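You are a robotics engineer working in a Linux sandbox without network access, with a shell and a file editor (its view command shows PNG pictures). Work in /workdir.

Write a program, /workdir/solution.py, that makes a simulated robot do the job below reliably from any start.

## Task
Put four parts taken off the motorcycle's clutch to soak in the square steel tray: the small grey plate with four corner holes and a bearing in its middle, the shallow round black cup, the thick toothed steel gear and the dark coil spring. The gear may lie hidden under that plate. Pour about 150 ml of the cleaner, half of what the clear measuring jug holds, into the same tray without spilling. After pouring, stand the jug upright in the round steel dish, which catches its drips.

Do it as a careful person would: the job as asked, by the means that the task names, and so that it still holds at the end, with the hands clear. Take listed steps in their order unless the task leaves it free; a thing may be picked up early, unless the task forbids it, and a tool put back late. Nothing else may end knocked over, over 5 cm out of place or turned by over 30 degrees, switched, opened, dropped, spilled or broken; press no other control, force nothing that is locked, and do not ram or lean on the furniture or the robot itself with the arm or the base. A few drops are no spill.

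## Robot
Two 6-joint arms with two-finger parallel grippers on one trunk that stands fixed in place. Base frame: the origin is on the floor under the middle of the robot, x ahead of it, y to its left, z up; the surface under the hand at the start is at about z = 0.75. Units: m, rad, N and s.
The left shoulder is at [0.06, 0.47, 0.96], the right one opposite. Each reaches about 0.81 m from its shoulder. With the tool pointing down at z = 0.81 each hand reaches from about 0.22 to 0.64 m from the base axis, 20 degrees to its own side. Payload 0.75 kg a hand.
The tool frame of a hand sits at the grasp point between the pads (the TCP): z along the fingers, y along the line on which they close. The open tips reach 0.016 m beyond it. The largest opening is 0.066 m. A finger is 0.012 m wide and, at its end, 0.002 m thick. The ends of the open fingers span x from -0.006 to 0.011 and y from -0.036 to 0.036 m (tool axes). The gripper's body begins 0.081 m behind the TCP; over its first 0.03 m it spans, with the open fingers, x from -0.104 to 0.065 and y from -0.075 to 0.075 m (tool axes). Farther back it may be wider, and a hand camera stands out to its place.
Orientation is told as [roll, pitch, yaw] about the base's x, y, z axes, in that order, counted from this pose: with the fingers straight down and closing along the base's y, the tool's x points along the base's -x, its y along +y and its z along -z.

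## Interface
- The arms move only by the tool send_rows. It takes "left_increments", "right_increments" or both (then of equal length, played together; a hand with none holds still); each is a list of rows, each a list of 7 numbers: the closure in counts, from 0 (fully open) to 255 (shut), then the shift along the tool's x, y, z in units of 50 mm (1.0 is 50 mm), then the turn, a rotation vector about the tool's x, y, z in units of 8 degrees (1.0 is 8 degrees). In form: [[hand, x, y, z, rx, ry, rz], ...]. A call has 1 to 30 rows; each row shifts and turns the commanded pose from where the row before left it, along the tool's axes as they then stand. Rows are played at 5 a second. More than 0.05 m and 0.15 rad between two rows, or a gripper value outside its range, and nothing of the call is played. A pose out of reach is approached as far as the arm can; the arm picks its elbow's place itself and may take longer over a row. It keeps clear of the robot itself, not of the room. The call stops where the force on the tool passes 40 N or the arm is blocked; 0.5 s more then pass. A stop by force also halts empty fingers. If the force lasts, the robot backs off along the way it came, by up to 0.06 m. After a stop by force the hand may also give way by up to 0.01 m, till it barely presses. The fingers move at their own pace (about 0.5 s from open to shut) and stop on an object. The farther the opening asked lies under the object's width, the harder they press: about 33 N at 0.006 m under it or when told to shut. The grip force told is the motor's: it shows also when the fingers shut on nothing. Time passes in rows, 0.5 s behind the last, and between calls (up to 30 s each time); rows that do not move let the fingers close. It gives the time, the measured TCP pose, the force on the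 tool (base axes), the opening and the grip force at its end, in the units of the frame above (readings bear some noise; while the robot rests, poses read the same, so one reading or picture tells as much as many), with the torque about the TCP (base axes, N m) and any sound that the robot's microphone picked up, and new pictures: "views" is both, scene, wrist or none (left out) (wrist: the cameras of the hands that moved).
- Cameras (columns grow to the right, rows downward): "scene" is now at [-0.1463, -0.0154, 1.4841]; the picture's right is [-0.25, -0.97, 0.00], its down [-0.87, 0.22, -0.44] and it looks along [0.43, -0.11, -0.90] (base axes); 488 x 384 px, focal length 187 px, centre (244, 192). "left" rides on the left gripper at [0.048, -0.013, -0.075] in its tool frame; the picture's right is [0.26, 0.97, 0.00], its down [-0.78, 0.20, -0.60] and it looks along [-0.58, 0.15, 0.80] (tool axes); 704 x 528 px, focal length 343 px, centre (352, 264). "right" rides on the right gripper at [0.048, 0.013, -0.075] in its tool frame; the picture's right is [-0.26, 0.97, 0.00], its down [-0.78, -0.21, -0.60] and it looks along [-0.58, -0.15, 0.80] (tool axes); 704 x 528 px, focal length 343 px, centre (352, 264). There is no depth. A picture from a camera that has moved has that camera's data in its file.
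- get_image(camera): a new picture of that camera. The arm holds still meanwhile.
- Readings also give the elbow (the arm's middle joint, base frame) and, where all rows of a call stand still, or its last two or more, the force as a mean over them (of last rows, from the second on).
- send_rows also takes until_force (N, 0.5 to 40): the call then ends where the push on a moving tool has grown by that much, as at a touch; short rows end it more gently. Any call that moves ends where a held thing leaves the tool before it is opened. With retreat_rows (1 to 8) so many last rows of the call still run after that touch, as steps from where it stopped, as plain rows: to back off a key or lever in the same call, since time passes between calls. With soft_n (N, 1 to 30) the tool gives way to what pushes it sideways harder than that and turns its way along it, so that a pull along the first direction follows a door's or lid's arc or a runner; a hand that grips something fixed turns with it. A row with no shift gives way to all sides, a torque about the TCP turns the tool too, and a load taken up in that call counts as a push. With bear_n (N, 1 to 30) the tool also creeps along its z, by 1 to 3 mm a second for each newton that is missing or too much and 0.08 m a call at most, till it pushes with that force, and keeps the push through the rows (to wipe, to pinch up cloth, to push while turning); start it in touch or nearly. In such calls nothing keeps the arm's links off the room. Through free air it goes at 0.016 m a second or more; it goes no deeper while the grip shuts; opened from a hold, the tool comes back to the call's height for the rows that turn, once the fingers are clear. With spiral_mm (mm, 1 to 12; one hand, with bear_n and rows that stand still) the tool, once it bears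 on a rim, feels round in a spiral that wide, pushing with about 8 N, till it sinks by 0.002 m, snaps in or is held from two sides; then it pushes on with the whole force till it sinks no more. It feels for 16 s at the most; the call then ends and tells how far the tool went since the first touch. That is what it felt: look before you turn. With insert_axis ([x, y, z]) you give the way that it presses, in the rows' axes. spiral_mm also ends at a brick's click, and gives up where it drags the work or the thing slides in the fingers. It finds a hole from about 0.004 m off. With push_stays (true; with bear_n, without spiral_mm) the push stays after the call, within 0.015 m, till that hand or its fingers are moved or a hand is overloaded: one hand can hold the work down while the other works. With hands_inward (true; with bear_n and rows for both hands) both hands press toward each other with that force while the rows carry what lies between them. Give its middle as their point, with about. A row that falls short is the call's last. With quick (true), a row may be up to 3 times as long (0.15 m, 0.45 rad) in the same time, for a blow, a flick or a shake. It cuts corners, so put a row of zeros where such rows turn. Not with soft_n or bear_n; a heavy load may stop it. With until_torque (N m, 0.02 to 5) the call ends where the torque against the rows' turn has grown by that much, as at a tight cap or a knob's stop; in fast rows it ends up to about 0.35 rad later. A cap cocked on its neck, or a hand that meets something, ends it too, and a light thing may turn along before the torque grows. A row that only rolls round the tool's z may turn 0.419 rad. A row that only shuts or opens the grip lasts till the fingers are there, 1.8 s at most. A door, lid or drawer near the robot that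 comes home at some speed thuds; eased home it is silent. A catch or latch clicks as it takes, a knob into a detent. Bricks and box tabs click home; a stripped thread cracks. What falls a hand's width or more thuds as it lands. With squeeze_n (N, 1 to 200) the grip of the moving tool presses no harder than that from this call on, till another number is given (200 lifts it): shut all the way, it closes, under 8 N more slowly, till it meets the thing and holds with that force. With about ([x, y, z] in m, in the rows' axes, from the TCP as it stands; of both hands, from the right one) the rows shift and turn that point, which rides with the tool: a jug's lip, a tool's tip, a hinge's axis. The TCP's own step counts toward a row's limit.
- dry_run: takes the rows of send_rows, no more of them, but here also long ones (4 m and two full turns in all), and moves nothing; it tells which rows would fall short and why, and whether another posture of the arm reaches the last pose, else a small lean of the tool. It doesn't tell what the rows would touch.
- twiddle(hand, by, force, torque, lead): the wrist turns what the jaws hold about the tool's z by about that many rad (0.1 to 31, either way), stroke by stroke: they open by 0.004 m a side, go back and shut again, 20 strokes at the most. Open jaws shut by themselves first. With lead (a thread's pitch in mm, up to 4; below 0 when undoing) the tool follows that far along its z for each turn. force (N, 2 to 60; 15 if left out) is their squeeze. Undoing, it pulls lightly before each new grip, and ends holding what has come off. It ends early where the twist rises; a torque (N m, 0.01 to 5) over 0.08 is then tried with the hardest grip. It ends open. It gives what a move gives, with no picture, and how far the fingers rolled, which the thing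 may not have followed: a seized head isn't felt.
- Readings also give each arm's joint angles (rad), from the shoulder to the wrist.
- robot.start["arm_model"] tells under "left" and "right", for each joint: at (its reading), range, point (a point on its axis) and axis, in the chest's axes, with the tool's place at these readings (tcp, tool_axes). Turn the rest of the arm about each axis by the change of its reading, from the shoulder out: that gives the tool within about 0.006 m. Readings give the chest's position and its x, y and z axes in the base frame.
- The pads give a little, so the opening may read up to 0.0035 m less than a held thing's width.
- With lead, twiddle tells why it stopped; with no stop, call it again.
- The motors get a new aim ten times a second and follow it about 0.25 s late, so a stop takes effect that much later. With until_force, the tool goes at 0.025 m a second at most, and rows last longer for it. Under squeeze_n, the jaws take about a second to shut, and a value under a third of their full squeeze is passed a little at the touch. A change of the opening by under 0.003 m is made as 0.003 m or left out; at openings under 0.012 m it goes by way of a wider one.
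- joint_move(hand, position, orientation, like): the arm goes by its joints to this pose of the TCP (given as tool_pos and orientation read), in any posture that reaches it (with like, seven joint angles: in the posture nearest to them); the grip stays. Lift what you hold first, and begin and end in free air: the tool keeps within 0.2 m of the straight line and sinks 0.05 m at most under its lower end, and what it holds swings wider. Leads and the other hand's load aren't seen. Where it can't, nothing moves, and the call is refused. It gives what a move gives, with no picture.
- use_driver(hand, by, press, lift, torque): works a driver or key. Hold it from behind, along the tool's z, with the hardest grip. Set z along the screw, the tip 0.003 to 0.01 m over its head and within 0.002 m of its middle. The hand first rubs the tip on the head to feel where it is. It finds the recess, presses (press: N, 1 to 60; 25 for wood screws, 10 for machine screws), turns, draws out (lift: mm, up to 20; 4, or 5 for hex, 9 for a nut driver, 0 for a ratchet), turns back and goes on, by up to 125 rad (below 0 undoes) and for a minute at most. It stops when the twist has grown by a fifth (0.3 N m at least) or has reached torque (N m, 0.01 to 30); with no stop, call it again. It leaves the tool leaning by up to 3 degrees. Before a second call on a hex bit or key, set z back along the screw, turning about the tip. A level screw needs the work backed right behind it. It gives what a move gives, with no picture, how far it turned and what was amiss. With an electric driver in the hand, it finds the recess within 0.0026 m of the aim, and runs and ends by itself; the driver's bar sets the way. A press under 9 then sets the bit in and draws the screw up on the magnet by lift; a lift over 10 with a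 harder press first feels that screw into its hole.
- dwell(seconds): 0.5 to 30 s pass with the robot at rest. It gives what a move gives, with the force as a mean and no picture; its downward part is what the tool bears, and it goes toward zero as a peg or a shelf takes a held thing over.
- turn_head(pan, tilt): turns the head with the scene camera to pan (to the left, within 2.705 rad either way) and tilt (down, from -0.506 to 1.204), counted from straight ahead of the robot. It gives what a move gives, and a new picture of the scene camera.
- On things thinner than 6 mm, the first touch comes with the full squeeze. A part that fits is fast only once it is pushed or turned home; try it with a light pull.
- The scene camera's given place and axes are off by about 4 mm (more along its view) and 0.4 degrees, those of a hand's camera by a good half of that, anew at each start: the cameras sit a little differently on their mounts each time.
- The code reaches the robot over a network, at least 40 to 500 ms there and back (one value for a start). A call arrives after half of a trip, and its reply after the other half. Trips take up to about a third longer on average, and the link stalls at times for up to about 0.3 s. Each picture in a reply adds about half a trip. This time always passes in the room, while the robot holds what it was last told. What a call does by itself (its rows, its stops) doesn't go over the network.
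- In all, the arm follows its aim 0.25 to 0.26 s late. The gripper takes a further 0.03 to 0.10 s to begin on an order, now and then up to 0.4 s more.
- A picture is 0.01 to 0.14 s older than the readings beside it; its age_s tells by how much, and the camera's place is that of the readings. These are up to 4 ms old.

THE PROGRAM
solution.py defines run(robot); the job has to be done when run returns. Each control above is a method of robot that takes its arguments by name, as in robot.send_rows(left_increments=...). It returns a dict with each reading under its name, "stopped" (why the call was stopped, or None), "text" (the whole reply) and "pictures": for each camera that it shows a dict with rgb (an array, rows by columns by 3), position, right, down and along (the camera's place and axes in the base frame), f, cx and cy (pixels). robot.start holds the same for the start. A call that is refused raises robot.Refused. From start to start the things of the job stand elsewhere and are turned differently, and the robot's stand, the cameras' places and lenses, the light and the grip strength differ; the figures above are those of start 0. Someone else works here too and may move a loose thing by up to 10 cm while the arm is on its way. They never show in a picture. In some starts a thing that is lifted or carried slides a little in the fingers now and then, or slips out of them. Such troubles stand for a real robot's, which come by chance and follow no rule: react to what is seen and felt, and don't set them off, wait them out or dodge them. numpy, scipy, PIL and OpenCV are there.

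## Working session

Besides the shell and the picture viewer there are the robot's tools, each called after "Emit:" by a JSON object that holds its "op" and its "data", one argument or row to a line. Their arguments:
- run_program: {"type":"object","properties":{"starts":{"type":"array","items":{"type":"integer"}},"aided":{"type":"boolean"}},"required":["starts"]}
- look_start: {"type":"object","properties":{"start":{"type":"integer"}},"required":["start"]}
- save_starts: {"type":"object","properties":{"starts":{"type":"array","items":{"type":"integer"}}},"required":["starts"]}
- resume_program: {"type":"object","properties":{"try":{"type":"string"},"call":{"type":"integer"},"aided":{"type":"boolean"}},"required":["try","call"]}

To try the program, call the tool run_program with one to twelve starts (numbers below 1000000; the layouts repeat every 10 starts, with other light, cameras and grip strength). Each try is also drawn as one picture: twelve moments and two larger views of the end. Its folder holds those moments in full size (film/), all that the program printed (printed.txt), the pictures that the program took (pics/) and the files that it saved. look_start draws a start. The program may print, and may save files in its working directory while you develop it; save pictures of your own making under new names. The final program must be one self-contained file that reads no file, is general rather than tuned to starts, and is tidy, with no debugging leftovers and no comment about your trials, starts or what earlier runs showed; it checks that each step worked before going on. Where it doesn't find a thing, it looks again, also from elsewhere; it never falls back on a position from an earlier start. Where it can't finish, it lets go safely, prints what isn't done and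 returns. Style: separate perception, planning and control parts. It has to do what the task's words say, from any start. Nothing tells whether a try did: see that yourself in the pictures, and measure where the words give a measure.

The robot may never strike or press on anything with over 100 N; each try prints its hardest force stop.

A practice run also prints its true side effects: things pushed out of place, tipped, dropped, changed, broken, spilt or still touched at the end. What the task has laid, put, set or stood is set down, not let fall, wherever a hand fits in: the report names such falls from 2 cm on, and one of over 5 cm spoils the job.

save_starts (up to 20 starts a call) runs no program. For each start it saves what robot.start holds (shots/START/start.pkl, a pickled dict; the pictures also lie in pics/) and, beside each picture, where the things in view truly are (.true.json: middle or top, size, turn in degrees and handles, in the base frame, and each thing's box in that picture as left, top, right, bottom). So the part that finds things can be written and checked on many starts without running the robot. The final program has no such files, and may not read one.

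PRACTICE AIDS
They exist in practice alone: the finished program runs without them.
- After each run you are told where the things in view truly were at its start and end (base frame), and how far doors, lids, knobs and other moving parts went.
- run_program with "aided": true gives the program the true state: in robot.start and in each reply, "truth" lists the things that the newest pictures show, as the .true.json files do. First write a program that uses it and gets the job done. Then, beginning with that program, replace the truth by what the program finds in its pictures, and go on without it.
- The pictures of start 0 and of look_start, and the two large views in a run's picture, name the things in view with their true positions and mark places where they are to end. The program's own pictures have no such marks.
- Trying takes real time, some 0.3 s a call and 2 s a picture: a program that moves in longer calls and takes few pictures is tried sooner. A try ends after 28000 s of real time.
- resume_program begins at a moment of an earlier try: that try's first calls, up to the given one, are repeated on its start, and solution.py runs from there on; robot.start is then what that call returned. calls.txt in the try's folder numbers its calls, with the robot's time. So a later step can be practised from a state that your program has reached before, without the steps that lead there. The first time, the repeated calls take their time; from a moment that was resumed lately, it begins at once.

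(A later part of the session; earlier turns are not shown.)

```bash
cd /workdir; cat dev/src/60_arm.py dev/src/30_find.py
```

```text
# ======================================================================================
# Control: one arm
# ======================================================================================

ROW_SHIFT, ROW_TURN, ROWS_A_CALL = 0.05, np.radians(8), 30      # units of a row, and the longest call
FAST, STEADY, SLOW = 1.0, 0.4, 0.12                             # paces, as shares of the longest row


class Stopped(Exception):
    """A move ended early."""


def grip_counts(opening):
    return int(np.clip(round((FULL_OPENING - opening) / 0.00026), 0, 255))


class Arm:
    """Moves one arm along joint paths, making up for the friction in its joints."""

    STILL = np.array([0.6, 0.6, 1.0, 2.5, 2.0, 3.0]) * 1e-3     # joint errors too small to act on

    def __init__(self, robot, side, world):
        self.robot, self.side, self.world = robot, side, world
        self.limb, self.told = world.limbs[side], Limb(side)    # as calibrated, and as the robot takes it to be
        self.camera = Camera(self.limb, robot.start)
        self.grip, self.load = 0, None
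        self.extra_lag = {1: np.zeros(6), -1: np.zeros(6)}      # learned, for each way a joint can move
        self.unladen_lag = self.extra_lag
        self._take(robot.start)
        self._aim_at_reading()

    @property
    def joints(self):
        return self.limb.posture

    @property
    def tool(self):
        return self.limb.tool(self.joints)

    def _take(self, reply):
        self.reply = reply
        for side, limb in self.world.limbs.items():
            limb.posture = read_joints(reply, side)
        self.width = reply[self.side + '_width']
        if self.load:
            self.world.things[self.load.name] = self.tool @ self.load.seat

    def _aim_at_reading(self):
        self.aim, self.aim_pose = self.joints, read_tool(self.reply, self.side)
        self.straining = np.zeros(6)    # the way in which each joint's aim pulls against its friction
        self.resting = self.joints      # where the arm was when its aims were last eased

    def _usual_lag(self, joints, way):
        """By how much each joint rests off its aim after moving this way."""
        reach = norm((self.told.links(joints)[1] - SHOULDER[self.side])[:2])
        if way > 0:
            return np.array([-3, -10 + 30 * reach, -2, -7, -4, -4]) * 1e-3
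        return np.array([3, 14 + 62 * reach, 14, 6, 5, 5]) * 1e-3

    def _aims_for(self, path):
        """Joint aims that make the arm run along the path, and the way each joint moves last."""
        aims, reached, ways = [self.aim], self.joints, np.zeros(6)
        for goal in path:
            aim = aims[-1]
            for way in (1, -1):
                moving = way * (goal - reached) > self.STILL
                aim = np.where(moving, goal - self._usual_lag(goal, way) - self.extra_lag[way], aim)
                reached, ways = np.where(moving, goal, reached), np.where(moving, way, ways)
            aims.append(np.clip(aim, JOINT_LOW + 0.005, JOINT_HIGH - 0.005))
        return np.array(aims), ways

    def _paced(self, aims, pace):
        """The aims spaced out as rows, in runs of one call each that start and end gently."""
        poses = self.told.tool(aims)
        turns = norm(rotation_vector(transposed(poses.axes[:-1]) @ poses.axes[1:]))
        steps = np.max([norm(np.diff(poses.point, axis=0)) / 0.045, turns / 0.135, np.abs(np.diff(aims, axis=0)).max(1) / 0.25], 0)
        way = np.r_[0, np.cumsum(steps + 1e-9)]
        rows = int(np.ceil(way[-1] / pace * 1.3)) + 1
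        calls = int(np.ceil(rows / ROWS_A_CALL))
        rows = int(np.ceil(rows / calls))
        speed = np.minimum(1, np.minimum(np.arange(rows) + 0.5, rows - 0.5 - np.arange(rows)) / (0.2 * rows))
        for call in range(calls):
            marks = (call + np.cumsum(speed) / speed.sum()) * way[-1] / calls
            yield np.stack([np.interp(marks, way, joint) for joint in aims.T], 1)

    def _send(self, rows, **options):
        reply = self.robot.send_rows(**{self.side + '_increments': rows}, **options)
        self._take(reply)
        trouble = reply['stopped'] or next((key for key in reply if 'out of reach' in key), None)
        if self.load and ('left the tool' in (trouble or '') or self.width < self.load.width - 0.008):
            trouble = f'the {self.load.name} has left the hand'
            self.hold(None)
        if trouble:
            self._aim_at_reading()
            raise Stopped(trouble)

    def _play(self, aims):
        rows = []
        for aim in aims:
            pose = self.told.tool(aim)
            step = self.aim_pose.inverse() @ pose
            rows.append([self.grip, *(step.point / ROW_SHIFT).tolist(), *(rotation_vector(step.axes) / ROW_TURN).tolist()])
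            self.aim, self.aim_pose = aim, pose
        self._send(rows)

    def follow(self, path, pace=FAST, touching=False):
        """Run along a path. Where the hand may touch something, its lag is not learned from."""
        aims, ways = self._aims_for(np.atleast_2d(path))
        for run in self._paced(aims, pace):
            self._play(run)
        self.straining = np.where(ways, ways, self.straining)
        if not touching:
            for way in (1, -1):
                lag = self.joints - self.aim - self._usual_lag(self.joints, way)
                self.extra_lag[way] = np.where(ways == way, np.clip(lag, -0.04, 0.04), self.extra_lag[way])

    def rest(self):
        """Keep the arm from creeping while it holds still: ease its aims to the middle of the joints' friction."""
        slack = (self._usual_lag(self.joints, -1) - self._usual_lag(self.joints, 1)) / 2
        if self.straining.any():
            excess = self.straining * slack
        elif norm(self.tool.point - self.limb.tool(self.resting).point) > 0.0007:
            excess = np.clip(3 * (self.joints - self.resting), -slack / 2, slack / 2)
        else:
            return
        self._play(np.linspace(self.aim, self.aim - excess, 3)[1:])
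        self.straining, self.resting = np.zeros(6), self.joints

    def settle(self, joints, tolerance=0.0012, tries=4):
        """Work off what is left of the error at a posture."""
        for _ in range(tries):
            if norm(self.tool.point - self.limb.tool(joints).point) < tolerance:
                break
            self.follow(joints, STEADY)

    def travel(self, goal):
        """Go to a posture through free air."""
        if np.isnan(goal).any():
            raise Stuck(f'the {self.side} arm cannot reach there')
        if bend_of(goal) != bend_of(self.joints):
            self.rebend(bend_of(goal))
        self.follow(free_path(self.world, self.limb, self.joints, goal, self.width))

    def glide(self, *goals, pace=STEADY, touching=False):
        """Take the tool straight through poses. Gives the posture of the last one."""
        path = tool_line(self.limb, self.joints, *goals)
        if path is None:
            raise Stuck(f'the {self.side} arm cannot reach along a straight line')
        self.follow(path, pace, touching)
        return path[-1]

    def park(self):
        if np.abs(self.joints - PARKED[1]).max() > 0.1:
            self.travel(PARKED[1])

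    def rebend(self, bend):
        """Bend the wrist to its other side, high above everything."""
        self.travel(PARKED[-bend])
        self.jump(PARKED[bend])

    def jump(self, joints):
        """Let the robot move the joints itself; the aim is then known exactly."""
        pose = self.told.tool(joints)
        angles = Rotation.from_matrix(pose.axes @ FINGERS_DOWN).as_euler('xyz')
        reply = self.robot.joint_move(hand=self.side, position=pose.point.tolist(), orientation=angles.tolist(),
                                      like=np.insert(joints, 2, 0).tolist())
        self._take(reply)
        self.aim, self.aim_pose = joints, pose
        if reply['stopped']:
            self._aim_at_reading()
            raise Stopped(reply['stopped'])

        if grip_counts(opening) != self.grip:
            self.grip = grip_counts(opening)
            self._send([[self.grip, 0, 0, 0, 0, 0, 0]] * 3)

    def hold(self, load):
        """Note what is in the hand from now on. The lag learned under a load is dropped with it."""
        if self.load is None:
            self.unladen_lag = self.extra_lag
        self.load, self.extra_lag = load, dict(self.unladen_lag)

    def wait(self, seconds):
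        self._take(self.robot.dwell(seconds=seconds))

    def look(self):
        picture = self.robot.get_image(camera=self.side)['pictures'][self.side]
        return View(self.camera, picture, bend_of(self.joints), self.width, self.world.other_arm(self.limb))


# ======================================================================================
# Perception: finding things by their edges
# ======================================================================================

def gradients(image):
    return cv2.Sobel(image, -1, 1, 0, scale=0.125), cv2.Sobel(image, -1, 0, 1, scale=0.125)


def edge_field(grey, faintest=0.004):
    """For each pixel the direction of its edge, as a vector at twice the angle of length up to 1."""
    across, down = gradients(cv2.GaussianBlur(grey, (0, 0), 0.7))
    energy = across ** 2 + down ** 2
    scale = energy + 0.6 * cv2.GaussianBlur(energy, (0, 0), 3) + faintest ** 2
    return np.dstack([down ** 2 - across ** 2, -2 * across * down]) / scale[..., None]


def doubled(directions):
    x, y = np.moveaxis(unit(directions), -1, 0)
    return np.stack([x * x - y * y, 2 * x * y], -1)


def edges_of(view, blur):
    """A view's edge field, spread by so many pixels, with the mask as its third channel."""
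    if blur not in view.cache:
        field = cv2.GaussianBlur(edge_field(view.grey) * view.free[..., None], (0, 0), blur)
        view.cache[blur] = np.dstack([field, view.free])
    return view.cache[blur]


def curve(points):
    """Rows of place and direction along a closed line."""
    return np.c_[points, unit(np.roll(points, -1, 0) - np.roll(points, 1, 0))]


def circle(radius, z, count=48, centre=(0, 0)):
    return curve(np.reshape(radius, (-1, 1)) * along(np.arange(count) * 2 * np.pi / count) + at_height(centre, z))


def segment(start, end, count):
    return np.c_[np.linspace(start, end, count), np.tile(unit(np.subtract(end, start)), (count, 1))]


def rounded_square(half, corner, z, count):
    straight = half - corner
    side = segment((half, -straight, z), (half, straight, z), count // 4)
    bend = circle(corner, z, 16, (straight, straight))[1:4]
    return np.concatenate([turned(np.r_[side, bend], quarter * np.pi / 2) for quarter in range(4)])


def turned(outline, heading):
    return (outline.reshape(-1, 3) @ turn(2, heading).T).reshape(-1, 6)


def pose_fit(views, outline, poses, blur):
    """How well an outline lies on the views' edges at each of several poses, from about 0 to 1."""
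    places, directions = poses.carry(outline[:, :3]), outline[:, 3:] @ transposed(poses.axes)
    total, weight = 0.0, 0.1
    for view in views:
        pixels = view.project(places)
        edges = sample(edges_of(view, blur), pixels)
        nearness = min(1.5, (0.3 / norm(places.mean((0, 1)) - view.pose.point)) ** 2)
        total += nearness * (edges[..., :2] * doubled(view.project(places + 5e-4 * directions) - pixels)).sum(-1).mean(-1)
        weight += nearness * edges[..., 2].mean(-1)
    return total / weight


def polish(fit, pose, spread, blurs=(3, 3, 2, 2, 1, 1, 1, 1), pivot=(0, 0, 0)):
    """The pose nearby that fits best, and its fit. The spread covers shifts, then turns about a point of the thing."""
    draw = np.random.default_rng(0).standard_normal
    centre = pose.point + pose.axes @ pivot

    def moved(changes):
        spin = rotation(changes[:, 3:])
        return Pose(centre + changes[:, :3] + spin @ (pose.point - centre), spin @ pose.axes)

    best, spread = np.zeros(6), np.array(spread, float)
    for blur in blurs:
        changes = best + spread * draw((40 * np.count_nonzero(spread), 6))
        changes[0] = best
        elite = changes[np.argsort(-fit(moved(changes), blur))[:len(changes) // 12]]
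        best, spread = elite.mean(0), 0.65 * elite.std(0) + 0.3 * spread
    return moved(best[None])[0], fit(moved(best[None]), blurs[-1])[0]


def plane_field(views, grid, z, field_of):
    """A field, such as the edges, on the plane at height z, as far as the views agree on it."""
    total, weights = 0, 0
    for view in views:
        image, weight = grid.lay_out(view, view.grey, z)
        weight = cv2.erode(weight, np.ones((5, 5), np.uint8))[..., None]
        total, weights = total + field_of(image) * weight, weights + weight
    return total / (weights + 0.3)


def correlate(field, kernel):
    return sum(cv2.filter2D(field[..., i], -1, kernel[..., i].astype(np.float32), borderType=cv2.BORDER_CONSTANT)
               for i in range(field.shape[-1]))


def best_cells(scores, border, count, apart):
    """Row, column and layer of the highest separate peaks in a stack of maps, away from the border."""
    top = np.max(scores, 0)
    cells = np.argwhere((top >= cv2.dilate(top, np.ones((apart, apart), np.uint8)))[border:-border, border:-border]) + border
    return [(i, j, np.argmax([score[i, j] for score in scores])) for i, j in cells[np.argsort(-top[tuple(cells.T)])[:count]]]


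def around(point, reach):
    return point[0] - reach, point[0] + reach, point[1] - reach, point[1] + reach


def widened(area, margin):
    return np.add(area, [-margin, margin, -margin, margin])


def outline_guesses(views, outline, area, foot, headings):
    """Poses in an area at which the level lines of an outline show best."""
    half = int(norm(outline[:, :2]).max() / 0.002) + 1
    grid = Grid(widened(area, half * 0.002), 0.001)
    fields = {z: cv2.GaussianBlur(plane_field(views, grid, foot + z, edge_field), (0, 0), 1.2)[::2, ::2]
              for z in set(outline[:, 2])}
    scores = []
    for heading in headings:
        score = 0
        for z, field in fields.items():
            line = turned(outline[outline[:, 2] == z], heading)
            kernel = np.zeros((2 * half + 1, 2 * half + 1, 2))
            np.add.at(kernel, tuple(np.round(line[:, :2].T / 0.002).astype(int) + half), doubled(line[:, [4, 3]]))
            score += correlate(field, kernel)
        scores.append(score)
    return [standing([grid.x[2 * i], grid.y[2 * j], foot], headings[k]) for i, j, k in best_cells(scores, half, 4, 9)]


def stripe_field(grey):
    """For each pixel the direction of the stripes about it, at twice the angle, and how busy it is, up to 1."""
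    across, down = gradients(np.log(cv2.GaussianBlur(grey, (0, 0), 0.6) + 0.05))
    field = np.dstack([down ** 2 - across ** 2, -2 * across * down, across ** 2 + down ** 2])
    field = cv2.GaussianBlur(field, (0, 0), 1.2)
    return field / (field[..., 2:] + 0.05 ** 2)


def spring_template(heading):
    """A busy patch with cross stripes inside and two long flanks, on calm ground; in cells of 1 mm."""
    cells = np.stack(np.meshgrid(*[np.arange(-32, 33)] * 2, indexing='ij'), -1)
    length, side = np.moveaxis(np.abs(cells @ turn(2, heading)[:2, :2]), -1, 0)
    body, core, flanks, ground = [zone / zone.sum() for zone in (
        (length < 17.5) & (side < 9.5), (length < 17.5) & (side < 5), (length < 16) & (side > 7) & (side < 10.5),
        (length < 28) & (side < 20) & ((length > 21) | (side > 13)))]
    stripes = core - flanks / 2
    return np.dstack([stripes * np.cos(2 * heading), -stripes * np.sin(2 * heading), body - ground]) / 2


def coil_rhythm(views, pose):
    """How much more the brightness along a pose's x beats at the spring's pitch than at other ones."""
    x, y = np.meshgrid(np.linspace(-0.016, 0.016, 65), np.linspace(-0.004, 0.004, 5))
    points = pose.carry(np.stack([x, y, np.full_like(x, 0.013)], -1))
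    total, weight = 0.0, 0.1
    for view in views:
        pixels = view.project(points)
        steps = np.diff(np.log(sample(view.grey, pixels) + 0.05), axis=1)
        own, finer, coarser = [np.abs((steps * np.exp(2j * np.pi * x[:, 1:] / pitch)).mean(1)).mean()
                               for pitch in (0.0055, 0.004, 0.007)]
        share = sample(view.free, pixels).min() * min(1.5, (0.3 / norm(pose.point - view.pose.point)) ** 3)
        total, weight = total + share * (own - (finer + coarser) / 2), weight + share
    return total / weight


def spring_sightings(views, area, foot):
    """Poses in an area that look like the lying spring, each with its fit."""
    grid = Grid(widened(area, 0.032), 0.001)
    field = plane_field(views, grid, foot + 0.01, stripe_field)
    headings = np.arange(30) * np.pi / 30
    scores = [correlate(field, spring_template(heading)) for heading in headings]
    found = [(standing([grid.x[i], grid.y[j], foot], headings[k]), scores[k][i, j]) for i, j, k in best_cells(scores, 32, 5, 25)]
    return [(pose, score + 6 * coil_rhythm(views, pose)) for pose, score in found]


def jug_rim():
    angle = wrap(np.arange(96) * 2 * np.pi / 96)
    return circle(0.0588 + 0.0113 * np.exp(-(np.abs(angle) / 0.36) ** 1.8), 0.1455, 96)


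@dataclass(frozen=True)
class Appearance:
    """The edges of a thing in its own frame, the headings that differ, and the fit that counts as seeing it."""
    outline: np.ndarray
    headings: np.ndarray
    least_fit: float


PLATE_HOLES = [circle(radius, 0.006, 12, (x, y)) for x in (-0.018, 0.018) for y in (-0.018, 0.018)
               for radius in (0.003, 0.0062)]
APPEARANCE = {
    'tray': Appearance(rounded_square(0.0835, 0.014, 0.0392, 120), np.radians(np.arange(0, 90, 2.5)), 0.36),
    'dish': Appearance(circle(0.0765, 0.0315, 120), np.zeros(1), 0.3),
    'jug': Appearance(jug_rim(), np.radians(np.arange(0, 360, 10)), 0.24),
    'plate': Appearance(np.concatenate([rounded_square(0.0265, 0.009, 0.006, 48), *PLATE_HOLES, circle(0.0155, 0.012, 32),
                                        circle(0.0097, 0.012, 24)]), np.radians(np.arange(0, 90, 6)), 0.24),
    'cup': Appearance(np.concatenate([circle(0.0272, 0.015, 64), circle(0.0243, 0.015, 48), circle(0.011, 0.012, 24)]),
                      np.zeros(1), 0.26),
    'gear': Appearance(np.concatenate([circle(0.0257, 0.015, 64), circle(0.022, 0.015, 64)]), np.zeros(1), 0.26),
    'spring': Appearance(None, None, 0.55),
}
LOOKALIKES = {'cup': 'gear', 'gear': 'cup'}


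def refit(name, views, pose, slack=0.003):
    """The pose of a standing thing close to a guess, and its fit."""
    if name == 'spring':
        return max(spring_sightings(views, around(pose.point, 3 * slack), pose.point[2]), key=fit_of, default=(pose, 0.0))
    look = APPEARANCE[name]
    spread = [slack, slack, 0.002 if len(views) > 1 else 0, 0, 0, 0.06 if len(look.headings) > 1 else 0]
    return polish(lambda poses, blur: pose_fit(views, look.outline, poses, blur), pose, spread)


def sightings(name, views, area, feet, share):
    """The poses in an area at which a thing shows with a share of its least fit, best first, each with its fit."""
    look = APPEARANCE[name]
    if name == 'spring':
        found = spring_sightings(views, area, feet[0])
    else:
        found = [refit(name, views, guess, 0.002) for foot in feet
                 for guess in outline_guesses(views, look.outline, area, foot, look.headings)]
    found = [(pose, fit) for pose, fit in found if fit > share * look.least_fit]
    if name in LOOKALIKES:
        found = [(pose, fit) for pose, fit in found if fit > fit_of(refit(LOOKALIKES[name], views, pose))]
    return sorted(found, key=fit_of, reverse=True)


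def fit_of(sighting):
    return sighting[1]


def clutter_map(views, pose):
    """A function that tells for points about a part how much seems to lie there, from 0 to 1."""
    grid = Grid(around(pose.point, 0.07), 0.001)
    busy = plane_field(views, grid, pose.point[2] + 0.007, stripe_field)[..., 2].copy()
    return lambda points: sample(busy, (points[..., 1::-1] - [grid.y[0], grid.x[0]]) / grid.step)


# ======================================================================================
# Perception: the jug in the hand, and its contents
# ======================================================================================

JUG_RADIUS, JUG_FLARE = 0.0475, 0.0655          # inside, at the foot, and its growth with height
JUG_FLOOR = 0.004                               # where the liquid's edge would show with nothing in it
HANDLE_TOP = np.array([-0.074, 0.0, 0.132])     # the middle of the handle's level upper arm
JUG_OUTLINE = np.concatenate([jug_rim(), circle(0.048, 0.002, 48)])


def refit_jug(views, pose):
    """The pose of the jug close to a guess, with its tilt, and its fit."""
    def fit(poses, blur):
        return pose_fit(views, JUG_OUTLINE, poses, blur)

    pose, _ = polish(fit, pose, [0.004, 0.004, 0.003, 0.07, 0.07, 0.08], (6, 5, 4, 3, 3, 2), pivot=HANDLE_TOP)
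    return polish(fit, pose, [0.002, 0.002, 0.001, 0.02, 0.02, 0.03], (2, 2, 1, 1, 1, 1), pivot=(0, 0, 0.14))


def level_profiles(view, jug, levels):
    """How clearly the liquid's edge shows at each level: by brightness on the near wall, by tint on the far one."""
    towards_eye = bearing(jug.inverse().carry(view.pose.point[None])[0])
    tint = (view.rgb[..., 1] - view.rgb[..., 0]) / (view.rgb.mean(-1) + 0.05)
    profiles = []
    for image, side, step in ((np.log(view.grey), 0, 0.05), (tint, np.pi, 0.03)):
        outward = along(towards_eye + side + np.linspace(-0.9, 0.9, 60))
        z = levels[:, None] - (JUG_RADIUS + JUG_FLARE * levels[:, None]) * (outward @ jug.axes[2]) / jug.axes[2, 2]
        pixels = view.project(jug.carry((JUG_RADIUS + JUG_FLARE * z[..., None]) * outward + z[..., None] * UP))
        strip = cv2.GaussianBlur(sample(image, pixels), (0, 0), 1.5, sigmaY=2.5)
        clear = cv2.erode(sample(view.free, pixels), np.ones((21, 7), np.uint8))
        profiles.append((np.tanh(-7 * np.gradient(strip, axis=0) / step) * clear).mean(1))
    return profiles


def jug_contents(views, jug):
    """The millilitres in a nearly upright jug, or None where the views do not agree on a level."""
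    levels = np.arange(0.007, 0.07, 0.00025)
    from_the_side = [view for view in views if unit(view.pose.point - jug.point - 0.07 * UP)[2] < 0.73]
    if not from_the_side:
        return None
    near, far = np.mean([level_profiles(view, jug, levels) for view in from_the_side], 0)
    close = np.abs(levels[:, None] - levels) < 0.004
    i, j = np.unravel_index(np.argmax(np.where(close, near[:, None] + far, -1)), close.shape)
    if min(near[i], far[j]) < 0.15:
        return None
    depth = np.linspace(JUG_FLOOR, (levels[i] + levels[j]) / 2, 50)
    return 1e6 * np.pi * np.mean((JUG_RADIUS + JUG_FLARE * depth) ** 2) * (depth[-1] - depth[0])
```

```bash
cd /workdir; cat dev/src/20_view.py; cat w18.py 2>/dev/null || cat dev/w18.py; cat dev/devlog.py dev/x2.py dev/load.py; ls; ls runs | tail -30
```

```text
# ======================================================================================
# Perception: pictures and the calibration of the arms
# ======================================================================================

class Camera:
    """A hand camera, with the corrections that calibration finds for its mount and for its arm."""

    # How far off things may be: joint readings; shift and turn of the mount; shift and tilt of the base.
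    DOUBT = np.r_[np.radians([0.8, 0.4, 0.4, 2.5, 2.5, 2.5]), [0.0025] * 3, np.radians([0.25] * 3),
                  0.01, 0.003, 0.0007, np.radians([0.35] * 2)]

    def __init__(self, limb, start):
        picture = start['pictures'][limb.side]
        self.limb = limb
        self.focal = picture['f']
        self.centre = np.array([picture['cx'], picture['cy']]) - 0.5
        self.height, self.width = picture['rgb'].shape[:2]
        self.told_mount = read_tool(start, limb.side).inverse() @ self.told_pose(picture)
        self.free = self.free_of_fingers(FULL_OPENING)
        self.correct(np.zeros(len(self.DOUBT)))

    @staticmethod
    def told_pose(picture):
        axes = np.array([picture['right'], picture['down'], picture['along']]).T
        return Pose(np.array(picture['position']), Rotation.from_matrix(axes).as_matrix())

    def correct(self, correction):
        self.correction = correction
        self.mount = Pose(correction[6:9], rotation(correction[9:12])) @ self.told_mount
        self.limb.offsets = correction[:6]
        self.limb.base = Pose(SHOULDER[self.limb.side] + correction[12:15], rotation([*correction[15:], 0]))

    def pose(self, joints):
        return self.limb.tool(joints) @ self.mount

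    def pixels(self, local):
        """Pixels of points in the camera's frame; points behind it land far outside."""
        depth = local[..., 2:]
        return np.where(depth > 0.005, local[..., :2] / np.maximum(depth, 0.005) * self.focal + self.centre, -1e4)

    def rays(self, pixels):
        flat = (pixels - self.centre) / self.focal
        return np.concatenate([flat, np.ones_like(flat[..., :1])], -1)

    def free_of_fingers(self, opening):
        free = np.ones((self.height, self.width), np.uint8)
        for finger in finger_points(opening):
            local = self.told_mount.inverse().carry(finger)
            outline = cv2.convexHull(self.pixels(local[local[:, 2] > 0.006]).astype(np.int32))
            cv2.fillConvexPoly(free, outline, 0)
        return cv2.erode(free, np.ones((25, 25), np.uint8)).astype(np.float32)


def sample(image, pixels):
    """Bilinear values of an image at any array of pixels; zero outside."""
    flat = pixels.reshape(-1, 2).astype(np.float32)
    padded = np.pad(flat, ((0, -len(flat) % 1024), (0, 0))).reshape(-1, 1024, 2)
    values = cv2.remap(image, padded, None, cv2.INTER_LINEAR)
    return values.reshape(-1, *image.shape[2:])[:len(flat)].reshape(pixels.shape[:-1] + image.shape[2:])


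class View:
    """One picture of a hand camera, with what hides parts of it masked out."""

    def __init__(self, camera, picture, bend, opening, hiding):
        self.camera = camera
        self.rgb = picture['rgb'].astype(np.float32) / 255
        self.grey = np.sqrt(self.rgb.mean(-1) + 0.002)
        self.joints = Limb(camera.limb.side).solve(camera.told_pose(picture) @ camera.told_mount.inverse(), bend)
        self.free = camera.free_of_fingers(opening)
        self.free[:3] = self.free[-3:] = self.free[:, :3] = self.free[:, -3:] = 0
        self.cache = {}
        self.locate()
        self._mask_spheres(*hiding)

    def locate(self):
        """Take the camera's pose from the calibration as it now stands."""
        self.pose = self.camera.pose(self.joints)

    def _mask_spheres(self, centres, radii):
        local = self.pose.inverse().carry(centres)
        for pixel, depth, radius in zip(self.camera.pixels(local), local[:, 2], radii):
            if depth > 0.04:
                size = int((radius + 0.005) * self.camera.focal / depth)
                cv2.circle(self.free, (int(pixel[0]), int(pixel[1])), size, 0, -1)

    def project(self, points):
        return self.camera.pixels((points - self.pose.point) @ self.pose.axes)


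class Grid:
    """A level raster over part of the work area, on which pictures are laid out as seen from above."""

    def __init__(self, area, step):
        self.step = step
        self.x, self.y = np.arange(area[0], area[1], step), np.arange(area[2], area[3], step)
        self.shape = len(self.x), len(self.y)

    def points(self, z):
        return np.stack(np.broadcast_arrays(self.x[:, None], self.y, z), -1)

    def lay_out(self, view, image, z):
        """The image on the plane at height z, and for each cell a weight that falls with distance."""
        points = self.points(z)
        pixels = view.project(points).astype(np.float32)
        eye = view.pose.point
        sharpness = np.clip(0.3 ** 2 * np.abs(eye[2] - z) / norm(points - eye) ** 3, 0, 1.5)
        weight = (cv2.remap(view.free, pixels, None, cv2.INTER_LINEAR) > 0.99) * sharpness
        return cv2.remap(image, pixels, None, cv2.INTER_LINEAR), weight.astype(np.float32)


def floor_features(view):
    """Marks on the floor: their places on a common raster, their pixels and their descriptors."""
    grid = Grid((0.15, 0.95, -0.65, 0.65), 0.001)
    image, weight = grid.lay_out(view, view.grey, FLOOR)
    usable = cv2.erode((weight > 0.12).astype(np.uint8), np.ones((9, 9), np.uint8))
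    marks, descriptors = cv2.SIFT_create(2500, contrastThreshold=0.008).detectAndCompute(
        np.clip(image * 255, 0, 255).astype(np.uint8), usable)
    cells = np.array([mark.pt for mark in marks]).reshape(-1, 2)
    places = np.c_[grid.x[0] + cells[:, 1] * grid.step, grid.y[0] + cells[:, 0] * grid.step, np.full(len(cells), FLOOR)]
    return cells, view.project(places), descriptors


def match_floor(first, second, slack):
    """Pixel pairs of the floor marks that two views share, no more than so many cells apart."""
    (cells_a, pixels_a, descriptors_a), (cells_b, pixels_b, descriptors_b) = first, second
    if min(len(cells_a), len(cells_b)) < 20:
        return None
    near = cKDTree(cells_a).sparse_distance_matrix(cKDTree(cells_b), slack, output_type='ndarray')
    allowed = np.zeros((len(cells_a), len(cells_b)), np.uint8)
    allowed[near['i'], near['j']] = 1
    found = cv2.BFMatcher().knnMatch(descriptors_a, descriptors_b, 2, mask=allowed)
    pairs = np.array([(two[0].queryIdx, two[0].trainIdx) for two in found
                      if len(two) == 2 and two[0].distance < min(0.75 * two[1].distance, 250)])
    if len(pairs) < 12:
        return None
    agree = cv2.findHomography(cells_a[pairs[:, 0]], cells_b[pairs[:, 1]], cv2.RANSAC, 1.5)[1]
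    if agree is None or agree.sum() < 12:
        return None
    pairs = pairs[agree.ravel() > 0][::1 + int(agree.sum()) // 100]
    return pixels_a[pairs[:, 0]], pixels_b[pairs[:, 1]]


def calibrate(cameras, views, slack):
    """Correct both arms so that all views agree on the floor's marks. Tells for each view how many agree."""
    features = [floor_features(view) for view in views]
    ends, rays = [], []
    for i, j in itertools.combinations(range(len(views)), 2):
        pair = match_floor(features[i], features[j], slack / 0.001)
        if pair is not None:
            ends += [(i, j)] * len(pair[0])
            rays.append(np.stack([views[i].camera.rays(pair[0]), views[j].camera.rays(pair[1])], 1))
    if not ends:
        return np.zeros(len(views))
    ends, rays = np.array(ends), np.concatenate(rays)

    def misfit(scaled):
        for camera, share in zip(cameras, scaled.reshape(len(cameras), -1)):
            camera.correct(share * Camera.DOUBT)
        for view in views:
            view.locate()
        eyes = np.array([view.pose.point for view in views])[ends]
        sight = apply(np.array([view.pose.axes for view in views])[ends], rays)
        depth = (FLOOR - eyes[..., 2]) / np.minimum(sight[..., 2], -0.05)
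        marks = eyes + sight * depth[..., None]
        return (marks[:, 0] - marks[:, 1])[:, :2] / depth.mean(1, keepdims=True) * cameras[0].focal

    scaled = np.concatenate([camera.correction / Camera.DOUBT for camera in cameras])
    for tolerance in np.maximum(500 * slack * 0.55 ** np.arange(12), 0.7):
        error = misfit(scaled)
        slopes = np.stack([(misfit(scaled + step) - error).ravel() / 1e-3 for step in np.eye(len(scaled)) * 1e-3], 1)
        weighted = slopes.T * np.repeat(0.3 / (1 + (norm(error) / tolerance) ** 2) ** 2, 2)
        scaled = scaled - np.linalg.solve(weighted @ slopes + np.eye(len(scaled)), weighted @ error.ravel() + scaled)
    return np.bincount(ends[norm(misfit(scaled)) < 1].ravel(), minlength=len(views))


import re,sys,glob
for r in sys.argv[1:]:
    try: L=open(r+'/log.txt').read().split('\n')
    except: continue
    for i,l in enumerate(L):
        if re.match(r'> .* lift .* 0.815',l) and 'shut' in L[i-1]:
            tk=[x for x in L[:i] if re.match(r'> .* take ',x)][-1];sh=L[i-1]
            se=[x for x in L[i:i+6] if '~seat jug' in x][:1];rf=[x for x in L[i:i+12] if 'refit_jug' in x][:1]
            ct=[x for x in L[:i] if 'jug_contents' in x][-1].split('=')[-1].strip()[:3]
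            print(r[5:8],r[-2:],tk.split()[4][0],tk.split()[-1][:5],ct,'shut',' '.join(sh.split()[3:]).replace('e [','['),'| seat',' '.join(se[0].split()[3:]) if se else '')

import pickle,time,traceback
np.set_printoptions(suppress=True,precision=4,linewidth=200)
LOG=[]
def log(*a): LOG.append(' '.join(str(x) for x in a))
class Spy:
    def __init__(s,robot): s.r=robot;s.start=robot.start;s.Refused=robot.Refused;s.n=0;s.truth={};s.seat={};s.t=0;s.last=robot.start;s.note(robot.start)
    def note(s,r):
        s.t=r.get('time_s',s.t)
        if 'left_tool_pos' in r: s.hands=np.round([r['left_tool_pos'],r['right_tool_pos']],2).tolist()
        for t in r.get('truth') or []:
            o=s.truth.get(t['name'])
            held=[a for j in JOB for a in j.arms if a.load and NAMES[a.load.name]==t['name']]
            if held and 'left_tool_pos' in r:
                a=held[0];seat=a.limb.tool(read_joints(r,a.side)).inverse().carry(np.array([t['centre']],float))[0];last=s.seat.get(t['name'])
                if last is None or norm(seat-last)>.003: log('   ~seat',t['name'].split()[-1],s.n,(seat*1e3).round(0),'t',t.get('tilt'),'w%.4f'%r[a.side+'_width']);s.seat[t['name']]=seat
            elif not held:
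                s.seat.pop(t['name'],0)
                if o and t['name'] in NAMES.values() and norm(np.subtract(o['centre'],t['centre']))>.0035: log('   ~FREE',t['name'],'@%d-%d'%(o['n'],s.n),o['centre'],'->',t['centre'],'y',t.get('yaw'),'t',t.get('tilt'),s.hands)
            s.truth[t['name']]=dict(t,n=s.n)
    def __getattr__(s,name):
        def f(**kw):
            r=getattr(s.r,name)(**kw);s.n+=1;s.note(r);s.last=r
            for j in JOB:
                for a in j.arms:
                    if a.load and r.get(a.side+'_grasp_force',99)<15: log('   WEAK',s.n,a.load.name,r[a.side+'_grasp_force'],r[a.side+'_width'])
            if r.get('stopped'): log('   STOP',s.n,r['stopped'])
            if r.get('sound') or 'sound' in r.get('text','').lower(): log('   SOUND',s.n,[l for l in r['text'].split('\n') if 'sound' in l.lower()])
            return r
        return f
NAMES={'plate':'clutch lifter plate','tray':'steel soaking tray','cup':'oil spinner cup','gear':'primary drive gear','spring':'used clutch spring','jug':'measuring jug','dish':'steel bolt dish'}
def true_pose(T,k):
    t=T[NAMES[k]];c=np.array(t['centre']);c[2]=t['foot_top_z'][0];a=np.radians(t['yaw'])
    if k=='jug': return standing(c-.0155*along(np.array(a)),a+np.pi)
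    if k=='plate': return standing(c,a+np.pi/4)
    if k=='spring': return standing(at_height(c,t['centre'][2]-.009),a+np.pi/2)
    return standing(c,a)
SHOTS=[];TAG=[''];SPY=[];JOB=[]
def hd(t): return '%s h%.0f l%.2f'%(t.point.round(3),np.degrees(bearing(t.axes[:,2])),np.arccos(-t.axes[2,2]))
def ps(p): return '%s y%.0f t%.1f'%(p.point.round(4),np.degrees(p.heading()),np.degrees(p.tilt()))
def show(x):
    if isinstance(x,Arm): return x.side
    if isinstance(x,Plan): return 'Plan(%.2f %s)'%(x.merit,hd(x.tool) if x.tool else '')
    if isinstance(x,Pose): return ps(x)
    if isinstance(x,(float,np.floating)): return '%.3f'%x
    if isinstance(x,tuple) and len(x)==2 and isinstance(x[0],Pose): return ps(x[0])+' f%.2f'%x[1]
    if isinstance(x,list) and x and isinstance(x[0],View): return 'V%d+%d'%(getattr(x[0],'i',-1),len(x))
    if isinstance(x,list) and x and isinstance(x[0],tuple): return '; '.join(show(y) for y in x[:3])
    if isinstance(x,np.bool_): return str(x)
    if isinstance(x,(str,bool,int)) or x is None: return str(x)
    return ''
def traced(f,tag=False,after=None):
    def g(*a,**k):
        n=SPY[0].n if SPY else 0;t=time.process_time();head=f.__name__+' '+' '.join(filter(None,map(show,a)))
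        if tag: TAG.append(f.__name__+':'+next((x for x in a if isinstance(x,str)),''));log('>',n,'%.0fs'%SPY[0].t,head)
        try: r=f(*a,**k)
        finally:
            if tag: TAG.pop()
        if not tag or after: log('  ',SPY[0].n if SPY else 0,head if not tag else f.__name__,'=',show(r),after(*a) if after else '','(%.0fs)'%(time.process_time()-t) if time.process_time()-t>3 and not tag else '')
        return r
    g.__name__=f.__name__
    return g
def instrument():
    G=globals()
    for k in ('plan_pick','plan_place','sightings','refit_jug','jug_contents','plan_rim_grip','slid'): G[k]=traced(G[k])
    for k in ('locate','watch','gauge','measure','overview'): setattr(Lookout,k,traced(getattr(Lookout,k),True))
    for k in ('soak','take','turn_jug','hand_over','bring_jug','pour','pour_portion','stand_jug','set_down','carry','lift'): setattr(Job,k,traced(getattr(Job,k),True))
    rj=G['refit_jug']
    def refit_jug(v,p):
        r=rj(v,p);t=SPY[0].truth.get(NAMES['jug'],{});log('      true tilt',t.get('tilt'),t.get('centre'),'model',ps(p));return r
    G['refit_jug']=refit_jug
    un=Lookout.unmoved
    def unmoved(s,name,views):
        if views: p,f=refit(name,views,s.world.things[name]);log('   unmoved',name,show(views),'f%.2f'%f,((p.point-s.world.things[name].point)*1e3).round(1))
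        return un(s,name,views)
    Lookout.unmoved=unmoved
    gl=Arm.glide
    def glide(s,*goals,**k):
        r=gl(s,*goals,**k);s.goal=goals[-1].point
        if k.get('touching') or s.load: log('   glide',s.robot.n,s.side,'err',((s.tool.point-goals[-1].point)*1e3).round(1),np.degrees(rotation_vector(s.tool.axes@goals[-1].axes.T)).round(1),'w%.4f'%s.width)
        return r
    Arm.glide=glide
    wt=Arm.wait
    def wait(s,sec):
        wt(s,sec);t=s.robot.truth.get(NAMES['jug'],{});log('   tipped',ps(s.world.things['jug']),'true',t.get('tilt'),t.get('centre'),t.get('foot_top_z'))
    Arm.wait=wait
    sg=Arm.set_grip
    def set_grip(s,o):
        sg(s,o)
        if o==0: log('   shut',s.robot.n,s.side,'e',((s.tool.point-s.goal)*1e3).round(1),'w%.4f'%s.width,'F',s.reply[s.side+'_grasp_force'])
    Arm.set_grip=set_grip
    lk=Arm.look
    def look(s):
        v=lk(s);v.i=len(SHOTS);SHOTS.append(dict(side=s.side,pic=s.robot.last['pictures'][s.side],bend=bend_of(s.joints),width=s.width,hiding=s.world.other_arm(s.limb),truth=dict(s.robot.truth),n=s.robot.n,tag=TAG[-1],postures={h:l.posture for h,l in s.world.limbs.items()},things=dict((k,(p.point,p.axes)) for k,p in s.world.things.items())));return v
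    Arm.look=look
    ji=Job.__init__
    def init(s,r): ji(s,r);JOB.append(s)
    Job.__init__=init
def dump(robot):
    open('log.txt','w').write('\n'.join(LOG)+'\n')
    pickle.dump(dict(start=robot.start,shots=SHOTS,corr={a.side:a.camera.correction for a in JOB[0].arms}),open('data.pkl','wb'))
_run=run
def run(robot):
    robot=Spy(robot);SPY.append(robot);instrument()
    try: _run(robot)
    except Exception: print(traceback.format_exc()[-700:])
    finally: dump(robot)
import sys,pickle,glob,time;sys.path.insert(0,'dev')
exec(open('dev/sol.py').read());exec(open('dev/devlog.py').read())
from mont import mont
def load(run,tag=''):
    D=pickle.load(open(run+'/data.pkl','rb'));C={h:Camera(Limb(h),D['start']) for h in SHOULDER}
    for h in C: C[h].correct(np.r_[D['corr'][h],np.zeros(17-len(D['corr'][h]))])
    V=[]
    for s in D['shots']:
        if not s['tag'].startswith(tag): continue
        v=View(C[s['side']],s['pic'],s['bend'],s.get('width',.066),s['hiding']);v.tag=s['tag'];v.truth=s['truth'];v.n=s['n'];v.shot=s;V.append(v)
    return V
RUNS=['runs/010_start1']+sorted(glob.glob('runs/011_*'))
def flat(v,o,a,b,n,res,gamma=.7):
    I,J=np.meshgrid(np.arange(n),np.arange(n),indexing='ij')
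    P=o+(I[...,None]-n/2)*res*np.array(a)+(J[...,None]-n/2)*res*np.array(b)
    im=cv2.remap(v.rgb,v.project(P).astype(np.float32),None,cv2.INTER_CUBIC).clip(0,1)
    return np.ascontiguousarray((255*im[...,::-1]**gamma).astype(np.uint8))
def ticks(im,res):
    n=len(im);s=int(round(.01/res))
    for k in range(n//2%s,n,s):
        im[k,n//2%s::s]=(0,0,255) if k==n//2 else (0,255,255);im[k,n//2]=(0,0,255);im[k,:4]=im[-4:,k]=(0,255,255)
    return im
def bgr(v,g=.8): return np.ascontiguousarray((255*v.rgb[...,::-1]**g).astype(np.uint8))
dev
out
pics
runs
shots
solution.py
start0
025_start32
026_start32
027_start40
027_start43
027_start44
027_start47
027_start48
027_start49
028_start48
028_start51
028_start52
028_start55
028_start56
028_start57
028_start58
028_start59
029_start60
029_start63
029_start64
029_start65
030_start70
030_start71
030_start72
030_start73
030_start74
030_start75
030_start76
030_start77
030_start78
030_start79
```

```bash
cd /workdir; python dev/w18.py runs/027_* runs/028_* runs/029_* runs/030_*; cat dev/src/10_kin.py | head -130; df -h /workdir; du -sh runs
```

```text
027 40 r l1.44 307 shut w0.0096 F 24.6 | seat [-54. 64. 7.] t 7 w0.0096
027 43 r l1.44 305 shut w0.0095 F 33.1 | seat [-50. 62. 10.] t 4 w0.0092
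027 44 r l1.31 309 shut w0.0106 F 28.1 | seat [-51. 65. 2.] t 15 w0.0080
027 47 r l1.44 296 shut w0.0082 F 32.8 | seat [-51. 63. -5.] t 8 w0.0075
027 48 r l1.31 306 shut w0.0104 F 33.0 | seat [-55. 64. 4.] t 16 w0.0077
027 49 r l1.31 311 shut w0.0108 F 20.9 | seat [-59. 69. -3.] t 17 w0.0078
028 48 r l1.31 306 shut [ 0. -0.3 0.4] w0.0105 F 33.2 | seat [-55. 63. 4.] t 16 w0.0077
028 51 r l1.57 307 shut [0.8 1.3 3.9] w0.0102 F 32.2 | seat [-50. 64. 1.] t 3 w0.0092
028 52 l l1.44 296 shut [ 0.4 -1.7 0.6] w0.0085 F 26.4 | seat [-46. 64. 2.] t 8 w0.0075
028 52 r l1.44 152 shut [-0.2 2.3 1.4] w0.0095 F 26.9 | seat [-48. -65. 3.] t 9 w0.0080
028 55 l l1.44 298 shut [-1.1 -1. 1.2] w0.0094 F 27.6 | seat [-58. 62. 7.] t 4 w0.0094
028 55 r l1.31 149 shut [-1.5 1.4 3. ] w0.0104 F 28.4 | seat [-57. -63. 9.] t 10 w0.0094
028 56 r l1.57 291 shut [1.6 1.7 4. ] w0.0098 F 33.4 | seat [-53. 64. -0.] t 2 w0.0074
028 57 r l1.44 310 shut [ 0.4 -0.7 3.2] w0.0092 F 33.1 | seat [-52. 63. -1.] t 4 w0.0092
028 58 r l1.31 311 shut [ 1.7 -0.1 1.9] w0.0105 F 25.6 | seat [-55. 63. 6.] t 15 w0.0078
028 59 r l1.31 291 shut [ 0.3 -0.6 1.1] w0.0099 F 33.7 | seat [-62. 64. -2.] t 14 w0.0076
029 60 r l1.44 306 shut [0.4 0.8 2. ] w0.0083 F 33.3 | seat [-56. 63. 5.] t 8 w0.0076
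029 60 r l1.44 224 shut [ 2. -1.3 2.7] w0.0078 F 33.4 | seat [-56. 64. 2.] t 7 w0.0074
029 60 r l1.44 157 shut [ 1.8 -0.2 2.9] w0.0080 F 32.6 | seat [-56. 63. 2.] t 7 w0.0076
029 63 r l1.44 312 shut [ 1. -0.2 1.5] w0.0087 F 22.4 | seat [-50. 65. 4.] t 9 w0.0075
029 63 r l1.31 236 shut [1.1 0.3 2.5] w0.0099 F 21.7 | seat [-55. 62. 12.] t 12 w0.0078
029 63 r l1.44 177 shut [0.3 0.8 4.3] w0.0099 F 21.7 | seat [-54. -63. 6.] t 2 w0.0096
029 64 r l1.31 291 shut [ 1.4 -0.8 0.8] w0.0108 F 33.2 | seat [-52. 66. -1.] t 16 w0.0078
029 64 r l1.31 155 shut [ 0.7 -0.4 1.8] w0.0097 F 33.2 | seat [-52. 65. -2.] t 15 w0.0073
029 65 l l1.44 298 shut [-0.3 -0.4 2.2] w0.0092 F 25.1 | seat [-56. 63. 7.] t 5 w0.0092
029 65 r l1.44 142 shut [-0.7 0.3 3. ] w0.0095 F 25.6 | seat [-56. -64. 5.] t 3 w0.0092
030 70 r l1.44 306 shut [2.2 1.4 1.7] w0.0087 F 32.7 | seat [-55. 63. 3.] t 9 w0.0078
030 71 r l1.57 301 shut [2.1 1.4 4.2] w0.0097 F 33.3 | seat [-50. 64. -2.] t 4 w0.0074
030 72 l l1.44 296 shut [-0.5 -1.1 1.8] w0.0099 F 26.4 | seat [-55. -68. 4.] t 10 w0.0090
030 72 r l1.44 178 shut [1.7 1.7 2.9] w0.0093 F 26.2 | seat [-62. 63. 8.] t 4 w0.0090
030 74 r l1.31 315 shut [1.5 0.4 1.2] w0.0095 F 32.8 | seat [-52. 65. -0.] t 15 w0.0073
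030 75 l l1.44 298 shut [-0.6 -1.1 1.2] w0.0093 F 23.5 | seat [-56. 63. 7.] t 6 w0.0093
030 75 r l1.31 152 shut [-1. 2.4 2.1] w0.0108 F 23.3 | seat [-54. -66. 4.] t 14 w0.0086
030 76 r l1.57 296 shut [ 0.4 -1. 1.5] w0.0095 F 33.0 | seat [-53. 64. 1.] t 3 w0.0092
# ======================================================================================
# Kinematics
# ======================================================================================

SHOULDER = {'left': np.array([0.06, 0.47, 0.96]), 'right': np.array([0.06, -0.47, 0.96])}
MIRROR = {'left': np.array([-1, 1, 1, -1, 1, -1]), 'right': np.ones(6)}
UPPER_ARM, FOREARM, HAND_LENGTH = np.array([0.0596, 0.0, 0.3]), 0.3, 0.2
JOINT_LOW = np.array([-3.054, -1.815, 0.035, -3.054, -1.83, -3.054])
JOINT_HIGH = np.array([3.054, 1.2217, 3.107, 3.054, 2.199, 3.054])
FINGERS_DOWN = np.diag([-1.0, 1.0, -1.0])
WRIST_TO_TOOL = turn(1, np.pi / 2)
FULL_OPENING = 0.066
SHOULDER_STRENGTH = 1.22        # kg m that the shoulder lifts with some reserve
PARKED = {1: np.array([0.35, -0.3, 1.75, 0.0, 1.5, 0.0]),         # for each side that the wrist bends to
          -1: np.array([0.35, -0.3, 2.3, 0.0, -0.4, 0.0])}


def tool_axes(heading, lean, spin=0.0):
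    """Axes of a hand that points down, leans its fingers towards a heading and spins about them."""
    return turn(2, heading) @ turn(1, -np.asarray(lean)) @ FINGERS_DOWN @ turn(2, spin)


class Limb:
    """The linkage of one arm. Joint vectors are the motors' readings; any array of them will do."""

    def __init__(self, side):
        self.side = side
        self.base = standing(SHOULDER[side])    # calibration corrects the base and the offsets
        self.offsets = np.zeros(6)
        self.posture = None

    def links(self, joints):
        """Elbow, wrist and tool pose."""
        q = np.moveaxis((joints + self.offsets) * MIRROR[self.side], -1, 0)
        upper = self.base.axes @ turn(2, q[0]) @ turn(1, q[1])
        lower = upper @ turn(1, q[2] - np.pi / 2)
        hand = lower @ turn(0, q[3]) @ turn(1, q[4]) @ turn(0, q[5])
        elbow = self.base.point + upper @ UPPER_ARM
        wrist = elbow + FOREARM * lower[..., 0]
        return elbow, wrist, Pose(wrist + HAND_LENGTH * hand[..., 0], hand @ WRIST_TO_TOOL)

    def tool(self, joints):
        return self.links(joints)[2]

    def solve(self, tool, bend):
        """Joint vectors for tool poses, with the wrist bent to the given side; NaN out of reach."""
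        tool = self.base.inverse() @ tool
        wrist = tool.point - HAND_LENGTH * tool.axes[..., 2]
        span, upper, kink = norm(wrist), norm(UPPER_ARM), np.arctan2(UPPER_ARM[0], UPPER_ARM[2])
        with np.errstate(invalid='ignore'):
            at_shoulder = np.arccos((upper ** 2 + span ** 2 - FOREARM ** 2) / (2 * upper * span))
            at_elbow = np.arccos((upper ** 2 + FOREARM ** 2 - span ** 2) / (2 * upper * FOREARM))
        base = bearing(wrist)
        shoulder = np.arctan2(norm(wrist[..., :2]), wrist[..., 2]) - at_shoulder - kink
        elbow = np.pi - at_elbow + kink
        rest = transposed(turn(2, base) @ turn(1, shoulder + elbow - np.pi / 2)) @ tool.axes @ WRIST_TO_TOOL.T
        return MIRROR[self.side] * np.stack([
            base, shoulder, elbow,
            np.arctan2(bend * rest[..., 1, 0], -bend * rest[..., 2, 0]),
            bend * np.arccos(np.clip(rest[..., 0, 0], -1, 1)),
            np.arctan2(bend * rest[..., 0, 1], bend * rest[..., 0, 2])], -1) - self.offsets

    def moment(self, joints, mass, centre):
        """The kg m on the shoulder, with a mass in the hand whose centre is given in the tool frame."""
        elbow, wrist, tool = self.links(joints)
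        outward = unit((wrist - self.base.point) * [1, 1, 0])
        weights = ((0.79, (self.base.point + elbow) / 2), (0.74, (elbow + wrist) / 2),
                   (0.96, wrist + 0.09 * tool.axes[..., 2]), (mass, tool.point + apply(tool.axes, centre)))
        return sum(kilograms * ((place - self.base.point) * outward).sum(-1) for kilograms, place in weights)

    def spheres(self, joints, opening=FULL_OPENING):
        """Centres and radii of spheres that cover the hand, the forearm and, last, the upper arm."""
        elbow, wrist, tool = self.links(joints)
        hand = hand_spheres(opening)
        share = np.linspace(0, 1, 7)[:, None]
        upper = self.base.point + share * (elbow - self.base.point)[..., None, :]
        lower = elbow[..., None, :] + share * (wrist - elbow)[..., None, :]
        return np.concatenate([tool.carry(hand[:, :3]), lower, upper], -2), np.r_[hand[:, 3], [0.04] * 14]


def bend_of(joints):
    return 1 if joints[4] > 0 else -1


def comfort(joints):
    """How far postures are from joint limits, a straight wrist, and a straight or folded elbow; bad below 0."""
    limits = np.minimum(joints - JOINT_LOW, JOINT_HIGH - joints).min(-1) - 0.07
    margin = np.minimum(limits, np.minimum(np.abs(joints[..., 4]) - 0.25, 1.14 - np.abs(joints[..., 2] - 1.56)))
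    return np.nan_to_num(margin, nan=-1.0)


def read_tool(reply, side):
    axes = Rotation.from_euler('xyz', reply[side + '_orientation']).as_matrix() @ FINGERS_DOWN
    return Pose(np.array(reply[side + '_tool_pos']), axes)


def read_joints(reply, side):
    """The six joint angles, taken from the tool's pose where that reads finer than they do."""
    coarse = np.delete(reply[side + '_joint angles'], 2)
    fine = Limb(side).solve(read_tool(reply, side), bend_of(coarse))
    return fine if np.all(np.abs(fine - coarse) < 0.03) else coarse


def finger_points(opening):
    """Points on the edges of both wedge-shaped fingers, in the tool frame."""
    z = np.linspace(0.015, -0.06, 11)
    share = (0.015 - z) / 0.065
    sides = (-0.004 - 0.024 * share, 0.003 - 0.003 * share, 0.010 + 0.018 * share)
    faces = (opening / 2 + 0.005 * share, opening / 2 + 0.003 + 0.028 * share)
    finger = np.concatenate([np.stack([x, y, z], -1) for x in sides for y in faces])
    return np.stack([finger, finger * [1, -1, 1]])


def hand_spheres(opening):
    """Rows of x, y, z and radius that cover the hand, in the tool frame."""
    fingers = np.pad(finger_points(opening).reshape(-1, 3), ((0, 0), (0, 1)))
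    rail = [(x, y, -0.096, 0.016) for x in (-0.016, 0.016) for y in np.linspace(-0.06, 0.06, 7)]
    lens = [(0.05, y, z, 0.013) for y in (-0.013, 0.013) for z in (-0.078, -0.096)]
    housing = [(x, 0, -0.108, 0.03) for x in (-0.055, -0.085)]
    motor = [(0, 0, z, 0.042) for z in (-0.135, -0.165, -0.2)]
    return np.concatenate([fingers, rail, lens, housing, motor])


Filesystem      Size  Used Avail Use% Mounted on
/dev/vda        252G   11G   71G  13% /
8.9G	runs
```

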